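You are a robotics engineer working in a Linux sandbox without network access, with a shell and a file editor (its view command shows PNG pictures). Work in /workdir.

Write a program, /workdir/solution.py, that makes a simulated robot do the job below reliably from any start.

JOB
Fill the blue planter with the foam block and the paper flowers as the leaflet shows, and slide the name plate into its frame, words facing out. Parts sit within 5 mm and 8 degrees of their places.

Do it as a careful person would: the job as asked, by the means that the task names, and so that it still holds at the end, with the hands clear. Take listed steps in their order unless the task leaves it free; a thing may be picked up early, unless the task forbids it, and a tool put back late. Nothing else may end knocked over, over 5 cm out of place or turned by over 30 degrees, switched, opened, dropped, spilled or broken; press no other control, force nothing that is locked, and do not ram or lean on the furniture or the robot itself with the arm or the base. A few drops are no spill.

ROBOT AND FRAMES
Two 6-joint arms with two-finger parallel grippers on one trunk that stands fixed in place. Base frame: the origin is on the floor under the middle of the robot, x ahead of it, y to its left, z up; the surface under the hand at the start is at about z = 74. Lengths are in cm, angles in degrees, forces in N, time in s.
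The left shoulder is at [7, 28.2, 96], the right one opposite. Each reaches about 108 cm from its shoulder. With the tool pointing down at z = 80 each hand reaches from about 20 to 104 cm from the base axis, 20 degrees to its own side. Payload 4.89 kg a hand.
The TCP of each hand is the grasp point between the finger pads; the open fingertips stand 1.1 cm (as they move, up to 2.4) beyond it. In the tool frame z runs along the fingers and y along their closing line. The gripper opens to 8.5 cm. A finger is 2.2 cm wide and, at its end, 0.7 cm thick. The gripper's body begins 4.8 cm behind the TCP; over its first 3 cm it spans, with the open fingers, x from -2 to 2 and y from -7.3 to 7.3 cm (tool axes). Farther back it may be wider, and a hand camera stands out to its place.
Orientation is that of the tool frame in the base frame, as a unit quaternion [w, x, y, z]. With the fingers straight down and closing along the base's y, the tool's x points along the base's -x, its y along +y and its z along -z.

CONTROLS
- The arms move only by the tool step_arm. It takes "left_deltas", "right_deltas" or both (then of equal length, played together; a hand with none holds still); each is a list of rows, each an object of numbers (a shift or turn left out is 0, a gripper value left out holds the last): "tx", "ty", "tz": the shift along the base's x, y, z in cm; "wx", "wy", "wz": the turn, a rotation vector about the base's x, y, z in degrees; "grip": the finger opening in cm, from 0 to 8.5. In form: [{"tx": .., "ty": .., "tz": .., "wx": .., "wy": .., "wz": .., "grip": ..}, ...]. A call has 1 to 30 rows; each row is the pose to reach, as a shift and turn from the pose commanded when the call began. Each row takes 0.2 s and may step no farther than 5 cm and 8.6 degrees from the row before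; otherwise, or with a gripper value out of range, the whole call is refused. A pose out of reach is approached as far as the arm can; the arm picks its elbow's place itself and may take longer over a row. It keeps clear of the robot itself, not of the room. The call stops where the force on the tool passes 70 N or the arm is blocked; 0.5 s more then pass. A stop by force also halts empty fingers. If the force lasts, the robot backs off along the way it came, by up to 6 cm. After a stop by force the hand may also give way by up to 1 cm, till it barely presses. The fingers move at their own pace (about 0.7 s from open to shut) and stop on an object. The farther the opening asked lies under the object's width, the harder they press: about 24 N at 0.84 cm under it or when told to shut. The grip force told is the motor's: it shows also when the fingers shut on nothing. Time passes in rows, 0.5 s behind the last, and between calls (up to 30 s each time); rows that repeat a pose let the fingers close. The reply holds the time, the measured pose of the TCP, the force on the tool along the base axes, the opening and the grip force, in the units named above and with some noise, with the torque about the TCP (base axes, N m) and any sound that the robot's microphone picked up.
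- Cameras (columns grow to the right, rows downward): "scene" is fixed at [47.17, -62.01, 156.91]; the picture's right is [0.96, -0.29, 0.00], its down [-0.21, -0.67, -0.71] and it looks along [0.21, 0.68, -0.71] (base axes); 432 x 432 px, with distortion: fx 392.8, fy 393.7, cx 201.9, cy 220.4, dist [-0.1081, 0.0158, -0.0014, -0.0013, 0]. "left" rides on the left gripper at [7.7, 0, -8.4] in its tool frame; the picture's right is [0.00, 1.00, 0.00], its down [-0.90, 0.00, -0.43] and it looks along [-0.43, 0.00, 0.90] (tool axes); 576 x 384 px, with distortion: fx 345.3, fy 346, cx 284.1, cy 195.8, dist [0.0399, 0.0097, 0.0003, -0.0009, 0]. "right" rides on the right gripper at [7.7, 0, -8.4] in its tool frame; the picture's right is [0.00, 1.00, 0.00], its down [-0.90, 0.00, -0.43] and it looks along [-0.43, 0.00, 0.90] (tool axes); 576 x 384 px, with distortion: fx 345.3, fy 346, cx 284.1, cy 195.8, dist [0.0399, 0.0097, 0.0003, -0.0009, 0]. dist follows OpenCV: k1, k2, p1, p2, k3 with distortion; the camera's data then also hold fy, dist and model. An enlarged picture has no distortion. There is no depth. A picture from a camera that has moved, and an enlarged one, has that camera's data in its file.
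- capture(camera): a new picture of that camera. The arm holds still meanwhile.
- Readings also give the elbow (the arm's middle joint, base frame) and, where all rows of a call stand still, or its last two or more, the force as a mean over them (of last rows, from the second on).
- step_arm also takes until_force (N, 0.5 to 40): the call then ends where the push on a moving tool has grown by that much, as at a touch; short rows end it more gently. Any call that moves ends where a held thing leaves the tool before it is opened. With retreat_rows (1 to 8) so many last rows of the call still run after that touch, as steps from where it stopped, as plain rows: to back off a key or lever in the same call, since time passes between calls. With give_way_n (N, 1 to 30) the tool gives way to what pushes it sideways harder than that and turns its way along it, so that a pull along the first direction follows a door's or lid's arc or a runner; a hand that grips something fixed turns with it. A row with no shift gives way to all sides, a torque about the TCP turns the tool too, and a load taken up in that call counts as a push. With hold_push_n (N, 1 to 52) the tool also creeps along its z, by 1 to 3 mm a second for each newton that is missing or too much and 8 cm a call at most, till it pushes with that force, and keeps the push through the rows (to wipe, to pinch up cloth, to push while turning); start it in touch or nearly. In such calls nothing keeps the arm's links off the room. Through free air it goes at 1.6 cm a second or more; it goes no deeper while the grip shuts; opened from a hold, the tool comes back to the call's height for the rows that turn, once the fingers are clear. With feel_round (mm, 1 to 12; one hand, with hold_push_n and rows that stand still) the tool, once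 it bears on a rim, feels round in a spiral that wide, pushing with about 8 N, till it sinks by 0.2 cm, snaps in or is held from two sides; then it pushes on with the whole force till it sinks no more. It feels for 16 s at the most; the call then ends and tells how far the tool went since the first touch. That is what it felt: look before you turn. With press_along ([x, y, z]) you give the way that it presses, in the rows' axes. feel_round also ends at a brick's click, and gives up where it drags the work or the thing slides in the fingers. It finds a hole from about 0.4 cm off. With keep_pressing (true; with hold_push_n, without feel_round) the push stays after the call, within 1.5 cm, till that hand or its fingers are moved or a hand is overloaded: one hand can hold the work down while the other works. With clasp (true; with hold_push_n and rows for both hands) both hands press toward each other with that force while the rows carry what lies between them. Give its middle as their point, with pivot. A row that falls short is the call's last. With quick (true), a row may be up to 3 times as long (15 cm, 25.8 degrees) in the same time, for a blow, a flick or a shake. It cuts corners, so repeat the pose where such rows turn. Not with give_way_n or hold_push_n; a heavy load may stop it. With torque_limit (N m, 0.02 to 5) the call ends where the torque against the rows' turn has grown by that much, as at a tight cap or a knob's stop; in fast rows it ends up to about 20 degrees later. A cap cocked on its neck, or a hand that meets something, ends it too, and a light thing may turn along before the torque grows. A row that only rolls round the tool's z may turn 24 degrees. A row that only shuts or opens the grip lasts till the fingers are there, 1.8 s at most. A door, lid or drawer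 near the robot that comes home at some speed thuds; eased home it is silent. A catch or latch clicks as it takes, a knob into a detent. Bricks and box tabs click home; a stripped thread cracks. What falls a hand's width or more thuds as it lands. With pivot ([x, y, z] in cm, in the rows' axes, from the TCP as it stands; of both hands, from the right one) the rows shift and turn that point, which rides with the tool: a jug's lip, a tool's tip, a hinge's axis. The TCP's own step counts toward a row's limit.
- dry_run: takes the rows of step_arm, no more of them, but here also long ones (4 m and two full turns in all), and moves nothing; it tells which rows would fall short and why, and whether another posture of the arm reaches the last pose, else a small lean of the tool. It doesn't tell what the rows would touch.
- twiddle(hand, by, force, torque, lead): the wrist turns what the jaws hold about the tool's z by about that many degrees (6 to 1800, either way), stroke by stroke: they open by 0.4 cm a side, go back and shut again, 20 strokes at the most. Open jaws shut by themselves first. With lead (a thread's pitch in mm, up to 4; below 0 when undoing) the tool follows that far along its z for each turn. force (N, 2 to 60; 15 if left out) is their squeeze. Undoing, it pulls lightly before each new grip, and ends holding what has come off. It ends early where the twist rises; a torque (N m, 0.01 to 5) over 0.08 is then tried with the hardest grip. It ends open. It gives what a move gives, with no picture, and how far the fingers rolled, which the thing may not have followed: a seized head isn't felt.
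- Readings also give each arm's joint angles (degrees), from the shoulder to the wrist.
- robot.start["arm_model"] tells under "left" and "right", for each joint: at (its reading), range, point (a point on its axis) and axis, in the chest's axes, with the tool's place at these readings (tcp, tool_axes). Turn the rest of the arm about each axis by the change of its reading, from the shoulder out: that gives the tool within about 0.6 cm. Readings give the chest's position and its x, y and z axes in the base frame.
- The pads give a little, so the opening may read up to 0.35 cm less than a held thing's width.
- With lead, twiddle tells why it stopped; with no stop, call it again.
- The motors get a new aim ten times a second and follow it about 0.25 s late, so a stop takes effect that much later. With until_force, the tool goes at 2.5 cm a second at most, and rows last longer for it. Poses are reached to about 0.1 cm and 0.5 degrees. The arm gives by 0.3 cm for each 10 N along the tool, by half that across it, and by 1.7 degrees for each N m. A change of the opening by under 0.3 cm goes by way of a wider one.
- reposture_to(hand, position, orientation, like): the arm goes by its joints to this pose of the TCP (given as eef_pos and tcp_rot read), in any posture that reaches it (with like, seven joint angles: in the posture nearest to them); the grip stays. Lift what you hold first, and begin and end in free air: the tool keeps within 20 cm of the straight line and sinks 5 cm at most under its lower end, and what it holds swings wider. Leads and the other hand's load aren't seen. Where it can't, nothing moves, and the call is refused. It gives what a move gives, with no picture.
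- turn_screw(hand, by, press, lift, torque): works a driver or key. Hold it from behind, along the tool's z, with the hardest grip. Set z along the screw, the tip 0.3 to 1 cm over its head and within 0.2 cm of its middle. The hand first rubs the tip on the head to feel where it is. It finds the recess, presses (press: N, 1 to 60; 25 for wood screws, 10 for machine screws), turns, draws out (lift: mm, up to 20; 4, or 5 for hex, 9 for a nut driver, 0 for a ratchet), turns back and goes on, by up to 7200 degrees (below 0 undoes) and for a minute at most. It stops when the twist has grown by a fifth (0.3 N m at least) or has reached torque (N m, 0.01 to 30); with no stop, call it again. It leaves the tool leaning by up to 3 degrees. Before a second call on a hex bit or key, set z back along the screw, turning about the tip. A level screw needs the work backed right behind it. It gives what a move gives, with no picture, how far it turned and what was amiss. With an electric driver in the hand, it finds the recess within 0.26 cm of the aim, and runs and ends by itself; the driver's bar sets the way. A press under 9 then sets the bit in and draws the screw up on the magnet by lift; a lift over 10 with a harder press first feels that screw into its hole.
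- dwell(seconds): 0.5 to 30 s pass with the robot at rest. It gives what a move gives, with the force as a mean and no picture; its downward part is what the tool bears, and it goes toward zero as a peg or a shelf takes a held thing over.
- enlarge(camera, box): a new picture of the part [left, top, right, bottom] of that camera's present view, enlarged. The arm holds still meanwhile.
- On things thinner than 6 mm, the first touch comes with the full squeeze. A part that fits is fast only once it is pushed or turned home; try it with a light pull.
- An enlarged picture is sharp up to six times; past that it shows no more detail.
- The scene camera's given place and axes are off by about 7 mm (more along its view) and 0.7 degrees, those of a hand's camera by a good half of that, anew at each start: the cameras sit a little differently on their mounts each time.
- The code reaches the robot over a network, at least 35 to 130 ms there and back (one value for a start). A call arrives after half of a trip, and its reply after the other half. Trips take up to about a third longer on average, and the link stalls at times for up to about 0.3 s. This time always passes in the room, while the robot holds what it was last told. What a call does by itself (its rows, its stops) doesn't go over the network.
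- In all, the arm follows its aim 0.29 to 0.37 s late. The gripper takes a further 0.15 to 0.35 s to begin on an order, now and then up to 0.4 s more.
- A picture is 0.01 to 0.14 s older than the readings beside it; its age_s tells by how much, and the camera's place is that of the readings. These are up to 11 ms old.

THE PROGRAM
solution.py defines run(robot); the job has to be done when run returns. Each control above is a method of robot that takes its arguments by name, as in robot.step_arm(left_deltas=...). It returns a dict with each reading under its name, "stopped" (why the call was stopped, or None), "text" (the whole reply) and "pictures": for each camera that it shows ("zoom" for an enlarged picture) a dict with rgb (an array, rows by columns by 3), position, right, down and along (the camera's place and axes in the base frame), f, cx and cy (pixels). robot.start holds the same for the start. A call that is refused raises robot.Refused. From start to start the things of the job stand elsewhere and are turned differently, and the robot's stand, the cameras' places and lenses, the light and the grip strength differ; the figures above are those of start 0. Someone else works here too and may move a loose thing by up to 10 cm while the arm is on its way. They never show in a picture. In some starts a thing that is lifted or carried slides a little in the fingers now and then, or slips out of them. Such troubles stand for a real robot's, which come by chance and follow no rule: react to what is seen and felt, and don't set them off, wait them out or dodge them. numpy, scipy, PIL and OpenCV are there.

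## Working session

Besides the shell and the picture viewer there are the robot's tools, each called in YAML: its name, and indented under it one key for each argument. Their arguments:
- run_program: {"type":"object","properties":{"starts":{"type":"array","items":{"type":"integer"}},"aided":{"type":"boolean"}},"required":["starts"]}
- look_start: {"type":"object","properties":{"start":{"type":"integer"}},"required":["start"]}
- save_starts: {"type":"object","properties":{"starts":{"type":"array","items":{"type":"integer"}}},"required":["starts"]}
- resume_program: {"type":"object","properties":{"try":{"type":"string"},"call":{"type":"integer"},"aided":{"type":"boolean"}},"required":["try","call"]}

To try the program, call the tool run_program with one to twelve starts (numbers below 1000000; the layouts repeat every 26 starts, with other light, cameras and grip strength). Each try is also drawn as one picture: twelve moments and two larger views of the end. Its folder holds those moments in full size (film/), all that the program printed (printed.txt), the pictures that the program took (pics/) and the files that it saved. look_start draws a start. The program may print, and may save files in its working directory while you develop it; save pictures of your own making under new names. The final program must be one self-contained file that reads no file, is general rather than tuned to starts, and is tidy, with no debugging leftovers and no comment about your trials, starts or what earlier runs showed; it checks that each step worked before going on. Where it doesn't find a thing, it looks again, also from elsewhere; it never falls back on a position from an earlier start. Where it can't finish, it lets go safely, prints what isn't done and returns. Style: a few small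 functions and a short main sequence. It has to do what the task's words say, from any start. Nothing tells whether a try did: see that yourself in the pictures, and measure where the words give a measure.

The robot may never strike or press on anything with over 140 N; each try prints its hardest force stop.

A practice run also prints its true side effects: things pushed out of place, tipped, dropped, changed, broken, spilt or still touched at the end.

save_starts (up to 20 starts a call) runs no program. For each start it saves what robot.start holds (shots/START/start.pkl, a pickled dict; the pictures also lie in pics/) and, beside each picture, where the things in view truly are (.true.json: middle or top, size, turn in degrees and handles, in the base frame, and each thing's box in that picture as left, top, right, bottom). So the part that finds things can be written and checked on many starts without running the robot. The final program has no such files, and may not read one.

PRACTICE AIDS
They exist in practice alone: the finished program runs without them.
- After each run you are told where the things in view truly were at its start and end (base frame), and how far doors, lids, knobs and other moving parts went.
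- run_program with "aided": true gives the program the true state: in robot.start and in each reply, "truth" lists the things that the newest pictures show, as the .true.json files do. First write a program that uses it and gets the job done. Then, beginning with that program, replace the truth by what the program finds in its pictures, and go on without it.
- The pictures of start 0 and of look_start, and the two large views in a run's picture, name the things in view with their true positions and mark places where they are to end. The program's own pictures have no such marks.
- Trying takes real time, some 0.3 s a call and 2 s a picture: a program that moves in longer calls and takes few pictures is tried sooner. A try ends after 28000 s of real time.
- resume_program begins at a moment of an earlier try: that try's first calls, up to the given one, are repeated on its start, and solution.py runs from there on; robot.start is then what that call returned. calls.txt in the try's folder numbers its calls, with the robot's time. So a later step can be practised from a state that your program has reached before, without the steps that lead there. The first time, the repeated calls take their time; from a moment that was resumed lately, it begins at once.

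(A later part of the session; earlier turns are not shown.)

```bash
cd /workdir && cat dev/src/30_pictures* dev/src/40_measuring*
```

```text
# ---------------------------------------------------------------- pictures

# Hue from, hue to, saturation from, saturation to, with the table top balanced to white.
COLOURS = {
    "paper": (195, 290, 0.055, 0.24), "table": (10, 100, 0.0, 0.15),
    "wood": (22, 39, 0.2, 0.6), "green": (78, 135, 0.17, 1), "blue": (207, 224, 0.3, 0.6),
    "pink": (322, 368, 0.2, 0.55), "red": (342, 368, 0.55, 1), "orange": (12, 29.5, 0.47, 1),
    "gold": (37, 47.5, 0.52, 1), "yellow": (47.5, 60, 0.52, 1), "purple": (248, 280, 0.4, 1),
}
YELLOWS = ["gold", "yellow"]
LABEL = {name: i for i, name in enumerate(["unseen", "other", *COLOURS])}


class Camera:
    """What is learnt about a hand's camera: its colour balance and its seat on the mount."""

    def __init__(self):
        self.gains = None
        self.seat = np.eye(4)

    def balance(self, pictures):
        """Takes the commonest tint of the light pixels for the table's."""
        rgb = np.concatenate([p.rgb[::4, ::4].reshape(-1, 3) for p in pictures]).astype(float)
        rgb = rgb[(rgb.min(1) > 110) & (rgb.max(1) < 245)]
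        tint = np.log(rgb[:, 1:2] / rgb)
        centre = np.median(tint, 0)
        for reach in (0.2, 0.1, 0.06, 0.04, 0.04):
            centre = np.median(tint[length(tint - centre) < reach], 0)
        self.gains = np.exp(centre).astype(np.float32)


class Picture:
    """A picture without distortion. Pixels that the given balls hide count as unseen."""

    def __init__(self, data, camera, balls):
        self.camera, self.mount = camera, frame(data["position"], np.array(data["along"]), data["right"])
        self.lens = np.array([[data["f"], 0, data["cx"] - 0.5],
                              [0, data.get("fy", data["f"]), data["cy"] - 0.5], [0, 0, 1]])
        dist = np.array(data.get("dist", np.zeros(5)), float)
        self.rgb = cv2.undistort(np.ascontiguousarray(data["rgb"]), self.lens, dist)
        self.seen = cv2.undistort(np.full(self.rgb.shape[:2], 255, np.uint8), self.lens, dist)
        for ball in balls:
            if dot(ball[:3] - self.eye, axis(self.pose, 2)) > 2 * ball[3]:
                centre = np.clip(self.pixels(ball[:3]), -1e4, 1e4).astype(int).tolist()
                cv2.circle(self.seen, centre, int((ball[3] + 0.5) * self.scale(ball[:3])), 0, -1)

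    @property
    def pose(self):
        return self.mount @ self.camera.seat

    @property
    def eye(self):
        return at(self.pose)

    def scale(self, points):
        """Pixels per cm at the points."""
        return self.lens[0, 0] / np.maximum(dot(points - self.eye, axis(self.pose, 2)), 0.1)

    def pixels(self, points):
        image = (points - self.eye) @ self.pose[:3, :3] @ self.lens.T
        return image[..., :2] / np.maximum(image[..., 2:], 0.1)

    @cached_property
    def colours(self):
        return cv2.GaussianBlur(self.rgb * self.camera.gains, (0, 0), 0.7)

    @cached_property
    def labels(self):
        hue, saturation, value = cv2.split(cv2.cvtColor(self.colours, cv2.COLOR_RGB2HSV))
        labels = np.full(hue.shape, LABEL["other"], np.uint8)
        labels[saturation < 0.04] = LABEL["table"]
        for name, (first, last, weakest, strongest) in COLOURS.items():
            labels[((hue - first) % 360 < last - first) & (saturation >= weakest)
                   & (saturation <= strongest)] = LABEL[name]
        labels[(self.rgb.max(2) > 250) & (saturation < 0.25)] = LABEL["table"]
        pale = np.isin(labels, [LABEL["table"], LABEL["paper"], LABEL["wood"], LABEL["pink"]])
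        darkest = np.where(pale, 0.42, 0.15) * np.percentile(value, 95)
        labels[(value < darkest) & (labels != LABEL["green"]) | (value < 14)] = LABEL["other"]
        return np.where(self.seen == 255, labels, LABEL["unseen"]).astype(np.uint8)

    def label_at(self, points):
        column, row = np.moveaxis(self.pixels(points), -1, 0)
        return ndimage.map_coordinates(self.labels, [row, column], order=0)

    def colour_at(self, points):
        pixels = self.pixels(points).astype(np.float32)
        return cv2.remap(self.colours, pixels, None, cv2.INTER_LINEAR, borderMode=cv2.BORDER_REPLICATE)

    def labels_on(self, plane, shape, step):
        """The labels laid on a grid along the plane's x and y axes."""
        spans = np.stack([step * axis(plane, 1), step * axis(plane, 0), at(plane) - self.eye], 1)
        warp = self.lens @ self.pose[:3, :3].T @ spans
        return cv2.warpPerspective(self.labels, warp, shape[::-1],
                                   flags=cv2.WARP_INVERSE_MAP | cv2.INTER_NEAREST)
# ---------------------------------------------------------------- measuring
#
# A "marks" function takes a picture, a thing's pose and a reach, and looks for the thing's
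# features that far round where they should be. Each feature gives a point in the thing's
# frame, and a point and the normal of a plane in the room that it was seen to lie on.

UPRIGHT, ANY_WAY = np.array([1, 1, 1, 0, 0, 1]), np.array([1, 1, 1, 1, 1, 0])
ON_TABLE, BETWEEN_PADS = np.array([1, 1, 0, 0, 0, 1]), np.array([1, 0, 1, 0, 1, 0])
SIDEWAYS = np.array([0, 1, 1, 1, 0, 0])


def fit(pose, marks, pictures, free, reaches=(1.0, 0.6, 0.35, 0.2, 0.12)):
    """The pose that suits the marks best, and the marks that agree with it."""
    for reach in reaches:
        points, seen, normals = map(np.concatenate, zip(*(marks(p, pose, reach) for p in pictures)))

        def misses(step):
            off = dot(carry(pose @ nudge(step * free), points) - seen, normals)
            return np.r_[off, step * [0.02, 0.02, 0.02, 0.002, 0.002, 0.002]]

        best = least_squares(misses, np.zeros(6), loss="cauchy", f_scale=reach / 4, max_nfev=20)
        pose = pose @ nudge(best.x * free)
    return pose, points[abs(best.fun[:-6]) < 0.07]


def edge_marks(picture, pose, points, tangents, colour, reach):
    """Marks for an outline that runs anticlockwise round an area of this colour."""
    there = carry(pose, points)
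    outward = unit(np.cross(tangents @ pose[:3, :3].T, picture.eye - there))
    pixel = 1 / picture.scale(there.mean(0))
    step, lag = max(pixel / 2, 0.01), 3
    count = int(reach / step) + 1
    offsets = step * np.arange(-count - 2 * lag, count + 2 * lag + 1)
    line = there[:, None] + offsets[:, None] * outward[:, None]
    colours, labels = picture.colour_at(line), picture.label_at(line)
    contrast = length(colours[:, 2 * lag:] - colours[:, :-2 * lag])[:, lag:-lag]
    inside, outside = labels[:, :-4 * lag], labels[:, 4 * lag:]
    contrast = contrast * (outside != LABEL["unseen"])
    rows = np.arange(len(points))
    choice = (contrast * (inside == LABEL[colour]) * np.where(outside == inside, 0.4, 1)).argmax(1)
    near = abs(np.arange(contrast.shape[1]) - choice[:, None]) <= lag
    weight = near * np.maximum(contrast - 0.6 * contrast[rows, choice][:, None], 0)
    offset = weight @ offsets[2 * lag:-2 * lag] / np.maximum(weight.sum(1), 1e-6)
    good = ((contrast[rows, choice] > 12) & (inside[rows, choice] == LABEL[colour])
            & (choice > 0) & (choice < 2 * count))
    return points[good], (there + offset[:, None] * outward)[good], outward[good]


def spot_marks(picture, points, seen):
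    """Marks for single points, each seen on the ray through a point in the room."""
    points, seen = np.reshape(points, (-1, 3)), np.reshape(seen, (-1, 3))
    ray = frame(seen, seen - picture.eye, axis(picture.pose, 0))
    return np.vstack([points] * 2), np.vstack([seen] * 2), np.vstack([axis(ray, 0), axis(ray, 1)])


def rim_marks(picture, pose, reach):
    points, tangents = [], []
    for inset, (out, way) in product((0, WALL), ((X, Y), (Y, -X), (-X, -Y), (-Y, X))):
        half = abs(way @ PLANTER) / 2 - WALL - 0.3
        along = np.linspace(-half, half, 9 + int(half))[:, None]
        points.append(out * (PLANTER / 2 - inset) + along * way)
        tangents.append(np.tile(-way if inset else way, (len(along), 1)))
    return edge_marks(picture, pose, np.vstack(points), np.vstack(tangents), "blue", reach)


def hole_marks(picture, pose, reach):
    step, half = 0.04, reach + 0.6
    ticks = np.arange(-half, half, step)
    patch = grid(ticks, ticks, [0.0])[:, :, 0]
    points, seen = [], []
    for hole in HOLES:
        there = carry(pose, hole + patch)
        shade, labels = picture.colour_at(there)[..., 1], picture.label_at(there)
        if np.mean(labels == LABEL["green"]) < 0.3:
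            continue
        shade = shade / np.median(shade[labels == LABEL["green"]])
        blobs, count = ndimage.label(shade < 0.62)
        for index in range(1, count + 1):
            dark = patch[blobs == index]
            size = np.sqrt(len(dark) / np.pi) * step
            round_it = ndimage.binary_dilation(blobs == index, iterations=3)
            if (0.75 < size / HOLE_RADIUS < 1.25 and length(dark - dark.mean(0)).max() < 1.25 * size
                    and abs(dark).max() < half - 2 * step and labels[round_it].all()):
                weight = round_it * np.clip((0.8 - shade) / 0.35, 0, 1)
                points.append(hole)
                seen.append(np.tensordot(weight, there, 2) / weight.sum())
    return spot_marks(picture, points, seen)


def print_marks(picture, pose, reach):
    """Marks for the red dot and the two ends of the red line of words on the plate."""
    step, margin = 0.04, reach + 0.8
    patch = grid(np.arange(-3 - margin, 3 + margin, step), [DOT[1]],
                 np.arange(LINE_END[2] - margin, DOT[2] + margin, step))[:, 0]
    red, green, blue = np.log(np.moveaxis(picture.colour_at(carry(pose, patch)) + 8, -1, 0))
    ink = np.ones(red.shape, bool)
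    for tint in (red - green, red + blue - 2 * green):
        ink &= ndimage.gaussian_filter(tint, 0.7) > np.percentile(tint[len(tint) // 6:-len(tint) // 6], 40) + 0.17
    solid = ndimage.binary_dilation(ndimage.binary_erosion(ink, iterations=7), iterations=12) & ink
    points, seen = [], []
    blobs, count = ndimage.label(solid)
    for cells in (patch[blobs == index] for index in range(1, count + 1)):
        size = np.sqrt(len(cells) / np.pi) * step
        if 0.4 < size < 0.62 and length(cells - cells.mean(0)).max() < 1.2 * size:
            points.append(DOT)
            seen.append(cells.mean(0))
    words = letters = patch[ink & ~ndimage.binary_dilation(solid, iterations=3)]
    for width in (1.0, 0.6, 0.4, 0.35):
        if len(words) < 200:
            break
        centre = words.mean(0)
        way = np.linalg.svd(words - centre, full_matrices=False)[2][0]
        way *= np.sign(way[0])
        words = letters[length(np.cross(letters - centre, way)) < width]
    else:
        first, last = np.percentile((words - centre) @ way, [0.2, 99.8])
        if 0.8 < (last - first) / (2 * LINE_END[0]) < 1.25:
            points += [LINE_END * [-1, 1, 1], LINE_END]
            seen += [centre + first * way, centre + last * way]
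    return spot_marks(picture, points, carry(pose, np.reshape(seen, (-1, 3))))


def plate_marks(picture, pose, reach):
    """Marks for the plate's print, and at short reach for the outline of its face."""
    if reach > 0.4:
        return print_marks(picture, pose, reach)
    points, tangents = [], []
    for out, way in ((X, Z), (Z, -X), (-X, -Z), (-Z, X)):
        half = abs(way @ PLATE) / 2 - 0.3
        along = np.arange(-half, half, 0.25)[:, None]
        points.append((out - Y - Z) * PLATE / 2 + along * way)
        tangents.append(np.tile(way, (len(along), 1)))
    return edge_marks(picture, pose, np.vstack(points), np.vstack(tangents), "table", reach)


def flower_marks(flower):
    species = flower.species
    stem = [(s, STEM_RADIUS, side) for s in np.arange(0.6, species.bare_stem - 0.2, 0.3)
            for side in (90, -90)]
    stem += [(0.2, 0.2, side) for side in (165, 180, 195)]
    sides = range(75, 160, 10) if species is TULIP else range(0, 70, 12)
    head = [(*species.head, sign * side) for side in sides for sign in (1, -1)]

    def marks(picture, pose, reach):
        found = []
        for outline, colour in ((stem, "green"), (head, flower.head_colour)):
            along, radius, side = np.array(outline).T
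            centres = np.outer(along, Z)
            view = frame(centres, carry(inverse(pose), picture.eye[None]) - centres, Z) @ spin(Z, side)
            points = centres + radius[:, None] * axis(view, 0)
            found.append(edge_marks(picture, pose, points, axis(view, 1), colour, reach))
        return tuple(map(np.concatenate, zip(*found)))

    return marks


def measure(part, pictures, free, reaches=(1.0, 0.6, 0.35, 0.2, 0.12)):
    """Corrects the part's pose by the pictures, and tells whether they show it there."""
    if isinstance(part, Flower):
        marks, enough = flower_marks(part), 14
    else:
        marks, enough = {"planter": (rim_marks, 40), "foam": (hole_marks, 2), "plate": (plate_marks, 25)}[part.name]
    pose, agreeing = fit(part.pose, marks, pictures, free, reaches)
    note("measure", part, len(agreeing), "moved", np.r_[difference(np.eye(4), inverse(part.pose) @ pose)], "at", at(pose))
    if len(agreeing) >= enough:
        part.pose = pose
    return len(agreeing) >= enough


def calibrate(cameras, pictures, foam):
    """Seats the cameras so that all their pictures agree on the foam's holes; gives its pose."""
    for reach in (1.3, 0.7, 0.3):
        sightings = []
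        for picture in pictures:
            points, seen, _ = hole_marks(picture, foam, reach)
            sightings.append((picture, points, unit(carry(inverse(picture.pose), seen))))

        def misses(values):
            seats = {id(c): nudge(v) for c, v in zip(cameras, values[6:].reshape(-1, 6))}
            pose = foam @ nudge(values[:6] * UPRIGHT)
            off = [np.cross(carry(inverse(p.mount @ seats[id(p.camera)]) @ pose, points), rays).ravel()
                   for p, points, rays in sightings]
            return np.concatenate([*off, 0.01 * values])

        best = least_squares(misses, np.zeros(6 + 6 * len(cameras)), loss="soft_l1", f_scale=0.03)
        foam = foam @ nudge(best.x[:6] * UPRIGHT)
        for camera, values in zip(cameras, best.x[6:].reshape(-1, 6)):
            camera.seat = nudge(values)
    counts = [sum(len(points) for p, points, _ in sightings if p.camera is c) for c in cameras]
    return foam, counts, np.sqrt(np.mean(best.fun ** 2))
```

```bash
cd /workdir && cat dev/src/50_finding* dev/src/55_scene*
```

```text
# ---------------------------------------------------------------- finding things

class Votes:
    """For each small cell of the room over the table, how many pictures show each colour there."""

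    STEP, SHAPE = 0.5, (170, 260, 44)

    def __init__(self, pictures, table):
        self.origin = np.array([30.0, -72.0, table])
        self.counts = np.zeros((len(LABEL), *self.SHAPE), np.uint8)
        for layer in range(self.SHAPE[2]):
            plane = shift(self.origin + layer * self.STEP * Z)
            labels = np.array([p.labels_on(plane, self.SHAPE[:2], self.STEP) for p in pictures])
            for label in LABEL.values():
                self.counts[label, :, :, layer] = np.sum(labels == label, 0)
        self.seen = len(pictures) - self.counts[LABEL["unseen"]]

    def count(self, *colours):
        return sum(self.counts[LABEL[colour]] for colour in colours)

    def share(self, *colours):
        return self.count(*colours) / (self.seen + np.float32(0.7))

    def place(self, cells):
        return self.origin + self.STEP * np.asarray(cells)

    def read(self, volume, points):
        cells = np.moveaxis((points - self.origin) / self.STEP, -1, 0)
        return ndimage.map_coordinates(volume, cells, order=1)

    def cells_of(self, points):
        cells = np.round((points - self.origin) / self.STEP).astype(int)
        volume = np.zeros(self.SHAPE, bool)
        volume[tuple(np.clip(cells, 0, np.array(self.SHAPE) - 1).T)] = True
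        return volume

    def peaks(self, volume, least, most):
        """The places of the highest peaks of the volume."""
        cells = np.argwhere((volume == ndimage.maximum_filter(volume, 9)) & (volume > least))
        return self.place(cells[np.argsort(-volume[tuple(cells.T)])[:most]])


def find_box(votes, colour, size, height, wall=np.inf):
    """The pose, up to a half turn, and the score of the best box with its top at that height."""
    layer = votes.share(colour)[:, :, round(height / votes.STEP)]
    ticks = np.arange(-28, 29) * votes.STEP
    best = (-1, None)
    for yaw in range(0, 180, 3):
        out = (abs(grid(ticks, ticks, [0])[:, :, 0] @ spin(Z, yaw)[:3, :3]) - size / 2)[..., :2].max(-1)
        inside, around = (out < 0) & (out > -wall), (out > 0.2) & (out < 1.5)
        scores = cv2.filter2D(layer, -1, inside / inside.sum() - around / around.sum())
        cell = np.unravel_index(scores.argmax(), scores.shape)
        if scores[cell] > best[0]:
            best = (scores[cell], frame(votes.place([*cell, height / votes.STEP]), Z, heading(yaw)))
    return best[1], best[0]


def either_way(pose, score):
    return max((pose, pose @ spin(Z, 180)), key=score)


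def find_foam(votes, pictures, height):
    pose, score = find_box(votes, "green", FOAM, height)
    if score < 0.35:
        raise Trouble("the foam block is not to be seen")
    return either_way(pose, lambda way: sum(len(hole_marks(p, way, 1.0)[0]) for p in pictures))


def find_planter(votes, pictures):
    pose, score = find_box(votes, "blue", PLANTER, PLANTER[2], wall=WALL + 0.1)
    if score < 0.25:
        raise Trouble("the planter is not to be seen")
    pose = fit(pose @ shift(Z * (votes.origin[2] + PLANTER[2] - at(pose)[2])), rim_marks, pictures, ON_TABLE)[0]
    brass = grid([-4.1, -3.8, 3.8, 4.1], [-3.7, -4.0], np.arange(-4, -0.4, 0.4)).reshape(-1, 3)
    return either_way(pose, lambda way: sum(
        np.isin(p.label_at(carry(way, brass)), [LABEL["gold"], LABEL["yellow"]]).sum() for p in pictures))


def hulls(mask, least):
    """The convex hulls of the mask's patches that have at least so many cells."""
    patches, count = ndimage.label(ndimage.binary_dilation(mask, iterations=3))
    for index in range(1, count + 1):
        cells = np.argwhere(mask & (patches == index))
        if len(cells) >= least:
            corners = cv2.convexHull(cells[:, ::-1].astype(np.int32))
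            yield cv2.fillConvexPoly(np.zeros(mask.shape, np.uint8), corners, 1) > 0


def find_table(votes):
    bare = ndimage.binary_opening(votes.share("table")[:, :, 0] > 0.55, iterations=3)
    return max(hulls(bare, 1000), key=np.sum)


def find_leaflets(votes, table):
    """The heights of the leaflets, which lean away from the robot."""
    paper, bare = (ndimage.gaussian_filter(votes.share(c)[:, :, 0], 1) for c in ("paper", "table"))
    sheets = ndimage.binary_opening((paper > 0.3) & (paper > 1.3 * bare), iterations=2)
    heights = np.zeros(table.shape)
    for base in hulls(sheets & table.any(0), 400):
        ramp = base * np.cumsum(base, 0) * votes.STEP * LEAFLET_SLOPE
        heights = np.maximum(heights, np.minimum(ramp, LEAFLET_HEIGHT))
    return heights


def likeness(flower, pictures):
    """How much the pictures look like the flower at its pose, from 0 to 1."""
    def share(points, colours, views):
        labels = np.array([p.label_at(points) for p in pictures]) * views[:, None]
        return np.isin(labels, [LABEL[c] for c in colours]).sum(), np.count_nonzero(labels)

    along, radius = flower.species.head
    slant = np.array([angle(p.eye - flower.point(along), axis(flower.pose, 2)) for p in pictures])
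    head = flower.point(along) + 0.55 * radius * np.vstack([np.eye(3), -np.eye(3)])
    stem = flower.point(np.arange(0.4, flower.species.green - 0.2, 0.3))
    tints = YELLOWS if flower.head_colour in YELLOWS else [flower.colour]
    if flower.species is TULIP:
        counts = [share(stem, ["green"], slant > 25), share(head, tints, slant < 150)]
    else:
        calyx = carry(flower.pose, 0.55 * heading(np.arange(0, 360, 60)) + 5.5 * Z)
        front, back = share(head, tints, slant < 75), share(calyx, ["green"], slant > 95)
        counts = [share(stem, ["green"], slant > 55), np.add(front, back),
                  share(flower.point(np.r_[-1.0, -0.7, 7.5, 8.0]), set(COLOURS) - {"green"}, abs(slant - 90) < 40)]
    return np.prod([hits / (total + 2) for hits, total in counts])


def petal_colour(daisy, pictures):
    ring = carry(daisy.pose, 1.4 * heading(np.arange(0, 360, 10)) + 6.1 * Z)
    labels = np.array([p.label_at(ring) for p in pictures])
    return "pink" if np.sum(labels == LABEL["pink"]) > 0.15 * np.count_nonzero(labels) else "white"


def thin_green(votes, parts):
    """How much each cell looks like a stem, leaving out those at the points of known parts."""
    green = votes.share("green")
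    thin = ndimage.gaussian_filter(green, 0.6) - ndimage.gaussian_filter(green, 1.8)
    return thin * ~ndimage.binary_dilation(votes.cells_of(parts), iterations=3)


def stem_way(votes, stems, origin, along):
    """The direction in which the cells at these distances from the origin look most like a stem."""
    ways = heading(*grid(np.arange(0, 360, 3), np.arange(-90, 91, 3)).reshape(-1, 2).T)
    return ways[votes.read(stems, origin + along[:, None, None] * ways).mean(0).argmax()]


def guesses_from_heads(votes, stems, room, species, colour):
    along, radius = species.head
    blur = 0.55 * radius / votes.STEP
    heads = votes.share(*(YELLOWS if colour in YELLOWS else [colour]))
    heads = ndimage.gaussian_filter(heads, blur) - 0.8 * ndimage.gaussian_filter(heads, 2.2 * blur)
    for head in votes.peaks(heads * room, 0.13, 4 if species is TULIP else 10):
        way = stem_way(votes, stems, head, np.arange(0.5, species.green, 0.6) - along)
        yield Flower(species, colour, frame(head - along * way, way, Z + 0.01 * X))


def guesses_from_stems(votes, stems, room):
    """Daisies along short green sticks: the petals hide a daisy's middle from many sides."""
    ticks = np.arange(-7, 7, 0.2)
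    for seed in votes.peaks(stems * room, 0.1, 14):
        way = stem_way(votes, stems, seed, np.arange(-2.5, 2.6, 0.5))
        profile = votes.read(stems, seed + np.outer(ticks, way))
        middle = seed + way * ticks[ndimage.uniform_filter1d(profile, 29, mode="constant").argmax()]
        way = way if way[2] > 0 else -way
        yield Flower(DAISY, "gold", frame(middle - way * DAISY.green / 2, way, Z + 0.01 * X))


def confirmed(guesses, pictures):
    """The guessed flowers that the pictures bear out, each fitted to them, the best first."""
    found = []
    for flower in guesses:
        flower.pose = fit(flower.pose, flower_marks(flower), pictures, ANY_WAY)[0]
        if flower.species is DAISY:
            flower.colour = petal_colour(flower, pictures)
        found.append((likeness(flower, pictures), flower))
    return [flower for score, flower in sorted(found, key=lambda pair: -pair[0]) if score > 0.3]


def find_clutter(votes, table, parts):
    """The heights of the blocks and of other people's things; parts are points on the job's own."""
    level = votes.STEP * np.arange(votes.SHAPE[2])
    wood = (votes.share("wood") > 0.42) & (votes.share("table") < 0.2) & (level <= BLOCK_HEIGHT)
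    blocks = np.logical_and.accumulate(wood[:, :, 1:], 2).sum(2) * votes.STEP
    blocks = ndimage.median_filter(blocks, 3)
    taken = ndimage.binary_dilation(votes.cells_of(parts).any(2), iterations=3)
    foreign = ndimage.binary_erosion(table, iterations=2) & ~taken
    foreign &= ndimage.binary_opening(votes.share("table")[:, :, 0] < 0.15) & (votes.seen[:, :, 0] > 1)
    bright = ndimage.uniform_filter(votes.share("paper"), (3, 3, 1)) > 0.4
    tall = (bright * level * (level < 12)).max(2)
    rest = np.where(tall > BLOCK_HEIGHT, tall + 4, np.where(blocks > 0, 0, 2))
    return np.maximum(blocks, foreign * rest)


def relief(votes, heights):
    """Points over the tops and sides of a map of heights."""
    level = np.arange(0, heights.max() + votes.STEP, votes.STEP)
    top, foot = heights[..., None], ndimage.minimum_filter(heights, 3)[..., None]
    return votes.place(np.argwhere((top > 0) & (level < top + 0.25) & (level > foot - 0.26)))
class Scene:
    """Where everything is, as a set of pictures shows it."""

    def __init__(self, pictures, table):
        votes = Votes(pictures, table)
        top = find_table(votes)
        leaflets = find_leaflets(votes, top)
        self.table = table
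        self.ground = votes.place(np.argwhere(ndimage.binary_erosion(top, iterations=4)[..., None]))
        self.planter = Box("planter", PLANTER, find_planter(votes, pictures))
        self.foam = Box("foam", FOAM, self.find_foam(votes, pictures))
        self.block = Box("block", PLATE_BLOCK, find_box(votes, "wood", PLATE_BLOCK, PLATE_BLOCK[2])[0])
        self.plate = Box("plate", PLATE, self.block.pose @ PLATE_IN_BLOCK)
        self.planted, self.loose, self.clutter = {}, [], np.empty((0, 3))
        self.find_flowers(votes, pictures, leaflets)
        heights = find_clutter(votes, top & (leaflets == 0), self.points())
        clutter = relief(votes, np.maximum(leaflets, heights))
        self.clutter = clutter[length(self.block.outside(clutter)[:, :2]) > 1.2]

    def find_foam(self, votes, pictures):
        pose = find_foam(votes, pictures, FOAM[2])
        if length((at(pose) - at(self.planter.pose))[:2]) < 1.5:
            pose = pose @ shift(Z * (PLANTER[2] + FLOOR))
        return fit(pose, hole_marks, pictures, UPRIGHT, (1.0, 0.3))[0]

    def find_flowers(self, votes, pictures, leaflets):
        for index, (species, colour, _) in enumerate(PLAN if self.foam_is_home() else []):
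            for flower in confirmed([Flower(species, colour, self.home(index))], pictures):
                if flower.colour == colour and self.height_in(flower, index) < HOLE_DEPTH:
                    self.planted[index] = flower
        level = votes.STEP * np.arange(votes.SHAPE[2])
        room = (leaflets < 1)[..., None] & (level > 0)
        stems = thin_green(votes, self.foam.skin())
        for _, colour, _ in PLAN[:4]:
            self.admit(confirmed(guesses_from_heads(votes, stems, room, TULIP, colour), pictures))
        room &= level < 11
        stems = thin_green(votes, np.vstack([part.skin() for part in (self.foam, *self.flowers())]))
        self.admit(confirmed([*guesses_from_heads(votes, stems, room, DAISY, "gold"),
                              *guesses_from_stems(votes, stems, room)], pictures))

    def admit(self, flowers):
        for flower in flowers:
            stem = flower.point(np.linspace(0, flower.species.green, 8))
            apart = all(cKDTree(other.balls()[:, :3]).query(stem)[0].mean() > 1.5 for other in self.flowers())
            wanted = sum(colour == flower.colour for _, colour, _ in PLAN)
            if apart and sum(other.colour == flower.colour for other in self.flowers()) < wanted:
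                flower.settle(self.table)
                self.loose.append(flower)

    def flowers(self):
        return [*self.planted.values(), *self.loose]

    def points(self, without=()):
        parts = [self.planter, self.foam, self.block, self.plate, *self.flowers()]
        return np.vstack([self.clutter, *(part.skin() for part in parts if part not in without)])

    def home(self, index):
        """The pose of the flower that stands in this hole, with its x axis toward the front."""
        return self.foam.pose @ shift(HOLES[index] - HOLE_DEPTH * Z) @ spin(Z, -90)

    def height_in(self, flower, index):
        """How far over the bottom of the hole the flower stands; infinite if not in the hole."""
        tip = at(flower.pose) - at(self.home(index))
        return tip[2] if length(tip[:2]) < 0.5 and angle(axis(flower.pose, 2), Z) < 8 else np.inf

    def foam_is_home(self):
        return sits_at(self.foam.pose, self.planter.pose @ FOAM_HOME)

    def plate_is_home(self):
        return sits_at(self.plate.pose, self.planter.pose @ PLATE_HOME)

    def faces_away(self):
        return axis(self.planter.pose, 1)[0] < 0.3 and not self.contents()

    def bouquet(self):
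        """Points over the planter as it will be when it is full."""
        pose = self.planter.pose @ spin(Z, 180 * self.faces_away())
        flowers = [Flower(species, colour, pose @ FOAM_HOME @ shift(hole - HOLE_DEPTH * Z)) for species, colour, hole in PLAN]
        return np.vstack([part.skin() for part in (self.planter, Box("plate", PLATE, pose @ PLATE_HOME), *flowers)])

    def contents(self):
        """The parts that stand in the planter and move with it."""
        boxes = [box for box, home in ((self.foam, self.foam_is_home()), (self.plate, self.plate_is_home())) if home]
        return [*boxes, *self.planted.values()]

    def undone(self):
        steps = [("the name plate", self.plate_is_home()), ("the foam block", self.foam_is_home())]
        steps += [(f"a {colour} {species.name}", index in self.planted and self.height_in(self.planted[index], index) < 0.35)
                  for index, (species, colour, _) in enumerate(PLAN)]
        return [name for name, done in steps if not done]
```

```bash
cd /workdir && cat dev/src/60_moving* dev/src/70_survey*
```

```text
# ---------------------------------------------------------------- moving and looking

ROW_KEYS = ("tx", "ty", "tz", "wx", "wy", "wz")
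WIDE_OPEN, HIGH = 8.5, 108.0


def parking(hand):
    return tool_pose(hand, [40, 48 * SIDE[hand], HIGH], -Z, 0)


def line(a, b, step):
    """Poses from a to b in a straight line."""
    way, twist = difference(a, b)
    t = np.linspace(0, 1, int(max(length(way) / step, length(twist) / min(8 * step, 5))) + 2)[1:, None]
    poses = turn(t * twist) @ a
    poses[:, :3, 3] = at(a) + t * way
    return poses


class Arms:
    """The robot's readings, its plain moves and its cameras."""

    def __init__(self, robot):
        self.robot, self.reading = robot, robot.start
        self.cameras = {hand: Camera() for hand in SIDE}
        self.aim = {hand: self.pose(hand) for hand in SIDE}
        self.held = {}      # for a hand that holds a part: that part

    def pose(self, hand):
        pose = shift(self.reading[f"{hand}_eef_pos"])
        pose[:3, :3] = Rotation.from_quat(np.roll(self.reading[f"{hand}_tcp_rot"], -1)).as_matrix()
        return pose

    def gap(self, hand):
        return self.reading[f"{hand}_finger_gap"]

    def hold(self, hand):
        """The pose of the tool in the frame of the part that it holds."""
        return inverse(self.held[hand].pose) @ self.pose(hand)

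    def load(self, hand):
        return moved(inverse(self.pose(hand)), self.held[hand].balls()) if hand in self.held else None

    def balls(self, hand, pose=None):
        pose = self.pose(hand) if pose is None else pose
        return np.column_stack(body_balls(hand, pose, self.gap(hand), self.load(hand))[:2])

    def step(self, hand, rows, **options):
        before = self.pose(hand)
        self.reading = self.robot.step_arm(**{f"{hand}_deltas": rows}, **options)
        if hand in self.held:
            self.held[hand].pose = self.pose(hand) @ inverse(before) @ self.held[hand].pose
            if "left the tool" in str(self.reading["stopped"]) or self.gap(hand) < 0.08:
                self.aim[hand] = self.pose(hand)
                raise Trouble(f"the {self.held.pop(hand)} slipped out of the fingers")

    def follow(self, hand, poses, **options):
        """Runs through the poses, and tells whether the hand got to the end."""
        poses = np.concatenate([poses, poses[-1:]])
        for part in np.array_split(poses, (len(poses) - 1) // 30 + 1):
            rows = np.hstack(difference(self.aim[hand], part)).tolist()
            self.step(hand, [dict(zip(ROW_KEYS, row)) for row in rows], **options)
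            miss, twist = difference(part[-1], self.pose(hand))
            if self.reading["stopped"] or length(miss) > 0.8 or length(twist) > 3:
                self.aim[hand] = self.pose(hand)
                return False
            self.aim[hand] = shift(0.25 * miss) @ part[-1]
        return True

    def slide(self, hand, goal, step=1.0, **options):
        return self.follow(hand, line(self.aim[hand], goal, step), **options)

    def grip(self, hand, opening):
        self.held.pop(hand, None)
        if abs(self.gap(hand) - opening) > 0.1:
            self.step(hand, [{"grip": float(opening)}] * 2)

    def picture(self, hand, points=None):
        """A new picture of the hand's camera, enlarged round the points if there are any."""
        if points is None:
            data = self.robot.capture(camera=hand)["pictures"][hand]
            return Picture(data, self.cameras[hand], moved(self.pose(hand), gripper_balls(self.gap(hand))))
        lens = self.robot.start["pictures"][hand]
        local = carry(inverse(self.pose(hand) @ CAMERA @ self.cameras[hand].seat), points)
        depth = np.maximum(local[:, 2:], 3)
        pixels = lens["f"] * local[:, :2] / depth + [lens["cx"], lens["cy"]]
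        whole = np.array(lens["rgb"].shape[1::-1])
        half = (np.ptp(pixels, axis=0) / 2 + 2.5 * lens["f"] / depth.min()) / whole
        half = np.clip(half.max(), 0.1, 0.5) * whole
        centre = np.clip((pixels.min(0) + pixels.max(0)) / 2, half, whole - half)
        box = np.r_[centre - half, centre + half].round().astype(int).tolist()
        return Picture(self.robot.enlarge(camera=hand, box=box)["pictures"]["zoom"], self.cameras[hand], [])


class Rig(Arms):
    """Arms that find their way through the scene."""

    scene = table = None

    def obstacles(self, without=()):
        return cKDTree(self.scene.points([*without, *self.held.values()]) if self.scene else np.zeros((1, 3)))

    def room(self, hand, poses, gap, obstacles, other, load=None, slack=0):
        """How much room hand, arm and load have at each pose; less than none if out of reach.

        other holds balls over the other arm; with slack, the obstacles count as so much smaller.
        """
        centres, radii, able = body_balls(hand, poses, gap, load)
        centres, room = centres[able], np.full(able.shape, -9.0)
        spare = centres[..., 2] - radii - (self.scene.table if self.scene else TABLE_GUESS) + 0.3
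        for i, radius in enumerate(1.1 * radii):
            near = obstacles.query(centres[:, i], distance_upper_bound=radius + 3)[0]
            spare[:, i] = np.minimum(spare[:, i], near - radius + slack)
        for ball in other:
            spare = np.minimum(spare, length(centres - ball[:3]) - radii - ball[3] - 1)
        room[able] = np.minimum(spare.min(-1), 3)
        return room

    def routes(self, hand, goal):
        """Ways to the goal, the plain ones first."""
        def raised(pose, height):
            for blend in (0, 0.3, 0.6, 1):
                place = at(pose) + blend * 0.3 * (at(parking(hand)) - at(pose))
                stop = tool_pose(hand, [*place[:2], max(place[2], height)],
                                 axis(pose, 2) * (1 - blend) - Z * blend, wrist_roll(hand, pose))
                if arm_balls(hand, stop)[1]:
                    break
            return stop

        start = self.aim[hand]
        yield [start, goal]
        for height in (HIGH - 20, HIGH - 12, HIGH - 4, HIGH + 2):
            yield [start, raised(start, height), raised(goal, height), goal]
        random = np.random.default_rng(0)
        for _ in range(60):
            place = random.uniform([35, -30, HIGH - 15], [70, 50, HIGH + 8]) * [1, SIDE[hand], 1]
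            middle = tool_pose(hand, place, -Z, wrist_roll(hand, (start, goal)[random.integers(2)]))
            ends = [raised(pose @ shift(-Z * random.uniform(0, 8)), random.uniform(HIGH - 25, HIGH))
                    for pose in (start, goal)]
            yield [start, ends[0], middle, ends[1], goal]

    def way(self, hand, goal, other, tries):
        """Poses that lead to the goal through free air, or None."""
        obstacles = self.obstacles()
        for stops in islice(self.routes(hand, goal), tries):
            poses = np.concatenate([[self.aim[hand]], sweep(hand, stops)])
            room = self.room(hand, poses, self.gap(hand), obstacles, other, self.load(hand))
            enough = np.full(len(poses), 1.5)
            travelled = np.r_[0, np.cumsum(length(np.diff(at(poses), axis=0)))]
            for end, distance in ((room[0], travelled), (room[-1], travelled[-1] - travelled)):
                enough = np.minimum(enough, np.clip(end, -1, 0.6 * abs(end)) - 0.1 + np.maximum(distance - 3, 0) * 0.15)
            if np.all(room[1:] >= enough[1:]) and room[-1] > -0.3:
                return np.concatenate([poses[1:], [goal]])

    def go(self, hand, goal, alone=False):
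        """Brings the hand to the goal; the other hand makes way if it has to and is empty."""
        other = OTHER[hand]
        stays = alone or other in self.held or self.is_parked(other)
        poses = self.way(hand, goal, self.balls(other), 65 if stays else 5)
        if poses is None and not stays:
            self.park(other)
            poses = self.way(hand, goal, self.balls(other), 65)
        if poses is None:
            raise Trouble(f"there is no free way for the {hand} arm")
        if not self.follow(hand, poses):
            raise Trouble(f"the {hand} arm was held up: {self.reading['stopped']}")

    def is_parked(self, hand):
        return length(at(self.pose(hand)) - at(parking(hand))) < 2

    def park(self, hand):
        if not self.is_parked(hand):
            self.go(hand, parking(hand), alone=True)

    def viewpoint(self, hand, targets, ways, distance, without, other):
        """The cost and pose for the hand to see the targets, as nearly as can be from one of the ways."""
        sides = heading(*grid(np.arange(0, 360, 10), np.arange(24, 90, 8)).reshape(-1, 2).T)
        cost = angle(sides[:, None], np.reshape(ways, (-1, 3))).min(1)
        sides, cost = sides[cost < 65], cost[cost < 65]
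        eyes = (targets.min(0) + targets.max(0)) / 2 + distance * sides
        sight = targets + np.linspace(0.05, 0.9, 30)[:, None, None, None] * (eyes[:, None] - targets)
        hidden = self.obstacles(without).query(sight, distance_upper_bound=0.6)[0] < 0.6
        if OTHER[hand] in self.held:
            for *centre, radius in zip(*body_balls(OTHER[hand], self.pose(OTHER[hand]), self.gap(OTHER[hand]))[:2]):
                hidden |= length(sight - centre[0]) < radius
        cost += 120 * hidden.any(0).mean(-1)
        poses = frame(eyes, -sides, X)[:, None] @ spin(Z, np.arange(0, 360, 30)) @ inverse(CAMERA)
        local = carry(inverse(poses @ CAMERA), targets)
        beyond = (abs(local[..., :2] / local[..., 2:] + [0, 0.08]) > [0.72, 0.42]).any(-1).mean(-1)
        cost = (cost[:, None] + 100 * beyond + 0.1 * angle(axis(poses, 2), -Z)
                + 0.04 * abs(wrist_roll(hand, poses) - wrist_roll(hand, self.aim[hand])))
        cost[self.room(hand, poses, WIDE_OPEN, self.obstacles(), other) < 2] = np.inf
        return cost.min(), poses.reshape(-1, 4, 4)[cost.argmin()]

    def face(self, targets, ways, distance=26, without=(), hands=SIDE, clear_of=None):
        """Brings the empty hand that sees the targets best to its viewpoint, and names it.

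        clear_of is a pose that the other hand is about to take.
        """
        views = {}
        for hand in (hand for hand in hands if hand not in self.held):
            other = OTHER[hand]
            stops = [self.pose(other) if other in self.held else parking(other)]
            balls = np.vstack([self.balls(other, pose) for pose in stops + [clear_of] * (clear_of is not None)])
            views[hand] = self.viewpoint(hand, targets, ways, distance, without, balls)
        hand = min(views, key=lambda h: views[h][0] + 0.2 * length(at(views[h][1]) - at(self.pose(h))))
        if views[hand][0] == np.inf:
            raise Trouble("there is no place to look from")
        self.grip(hand, WIDE_OPEN)
        self.go(hand, views[hand][1])
        return hand

    def look(self, targets, ways, distance=26, without=()):
        return self.picture(self.face(targets, ways, distance, without), targets)
# ---------------------------------------------------------------- the survey

TABLE_GUESS = 74.0
# Where a hand looks from: x, y to its own side, the camera's side, and the tool's lean along x and y.
LOOKOUTS = [(50, 34, 180, 0, 0), (50, 6, 180, 0.2, 0), (68, -4, 90, 0, -0.35),
            (72, 14, 270, 0, 0), (90, 22, 90, 0.45, 0), (78, 40, 90, 0, -0.1)]
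PRINT = np.array([LINE_END, LINE_END * [-1, 1, 1], DOT])


def overview(rig, hand, offset):
    side, pictures = SIDE[hand], []
    rig.park(OTHER[hand])
    rig.grip(hand, WIDE_OPEN)
    for x, y, camera, lean_x, lean_y in LOOKOUTS:
        rig.go(hand, frame(offset + [x, side * y - 4, HIGH], np.array([lean_x, side * lean_y, -1]),
                           heading(side * camera)))
        pictures.append(rig.picture(hand))
    if rig.cameras[hand].gains is None:
        rig.cameras[hand].balance(pictures)
    return pictures


def first_survey(rig, pictures):
    """Calibrates the cameras on the foam's holes, from afar and then from close by."""
    cameras = list(rig.cameras.values())
    foam = find_foam(Votes(pictures, TABLE_GUESS), pictures, FOAM[2])
    foam = calibrate(cameras, pictures, foam)[0]
    rig.scene = Scene(pictures, at(foam)[2] - FOAM[2])
    for hand in ("right", "left"):
        for way, distance in ((heading(-120, 45), 28), (Z, 21), (heading(120, 45), 28)):
            pictures.append(rig.picture(rig.face(carry(foam, HOLES), way, distance, hands=[hand])))
    foam, counts, error = calibrate(cameras, pictures, foam)
    note("calibrated", counts, round(error, 3), at(foam))
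    if min(counts) < 30 or error > 0.03:
        raise Trouble("the cameras do not agree")
    rig.table = at(foam)[2] - FOAM[2]


def see_plate(rig, pose):
    """Looks for the plate's print round this pose, and tells whether it is there."""
    plate = rig.scene.plate
    guess = Box(plate.name, PLATE, pose)
    ways = heading(azimuth(-axis(pose, 1)) + np.array([-30, 30]), 40)
    pictures = [rig.look(carry(pose, PRINT), way, without=[plate]) for way in ways]
    found = measure(guess, pictures, UPRIGHT)
    if found:
        plate.pose = guess.pose
    return found


def survey(rig, number):
    """Looks over the whole table, each time from somewhat different places."""
    offset = 2.5 * heading(140 * number) * (number > 0)
    pictures = [picture for hand in SIDE for picture in overview(rig, hand, offset)]
    if rig.table is None:
        first_survey(rig, pictures)
    fitted = rig.scene.plate_is_home()
    scene = rig.scene = Scene(pictures, rig.table)
    note("scene", scene.table, "planter", at(scene.planter.pose), azimuth(axis(scene.planter.pose, 0)), "foam", at(scene.foam.pose),
         [(str(f), f.point(9 if f.species is TULIP else 3.65)) for f in scene.loose], {i: round(scene.height_in(f, i), 2) for i, f in scene.planted.items()})
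    if fitted:
        scene.plate.pose = scene.planter.pose @ PLATE_HOME
        see_plate(rig, scene.plate.pose)
```

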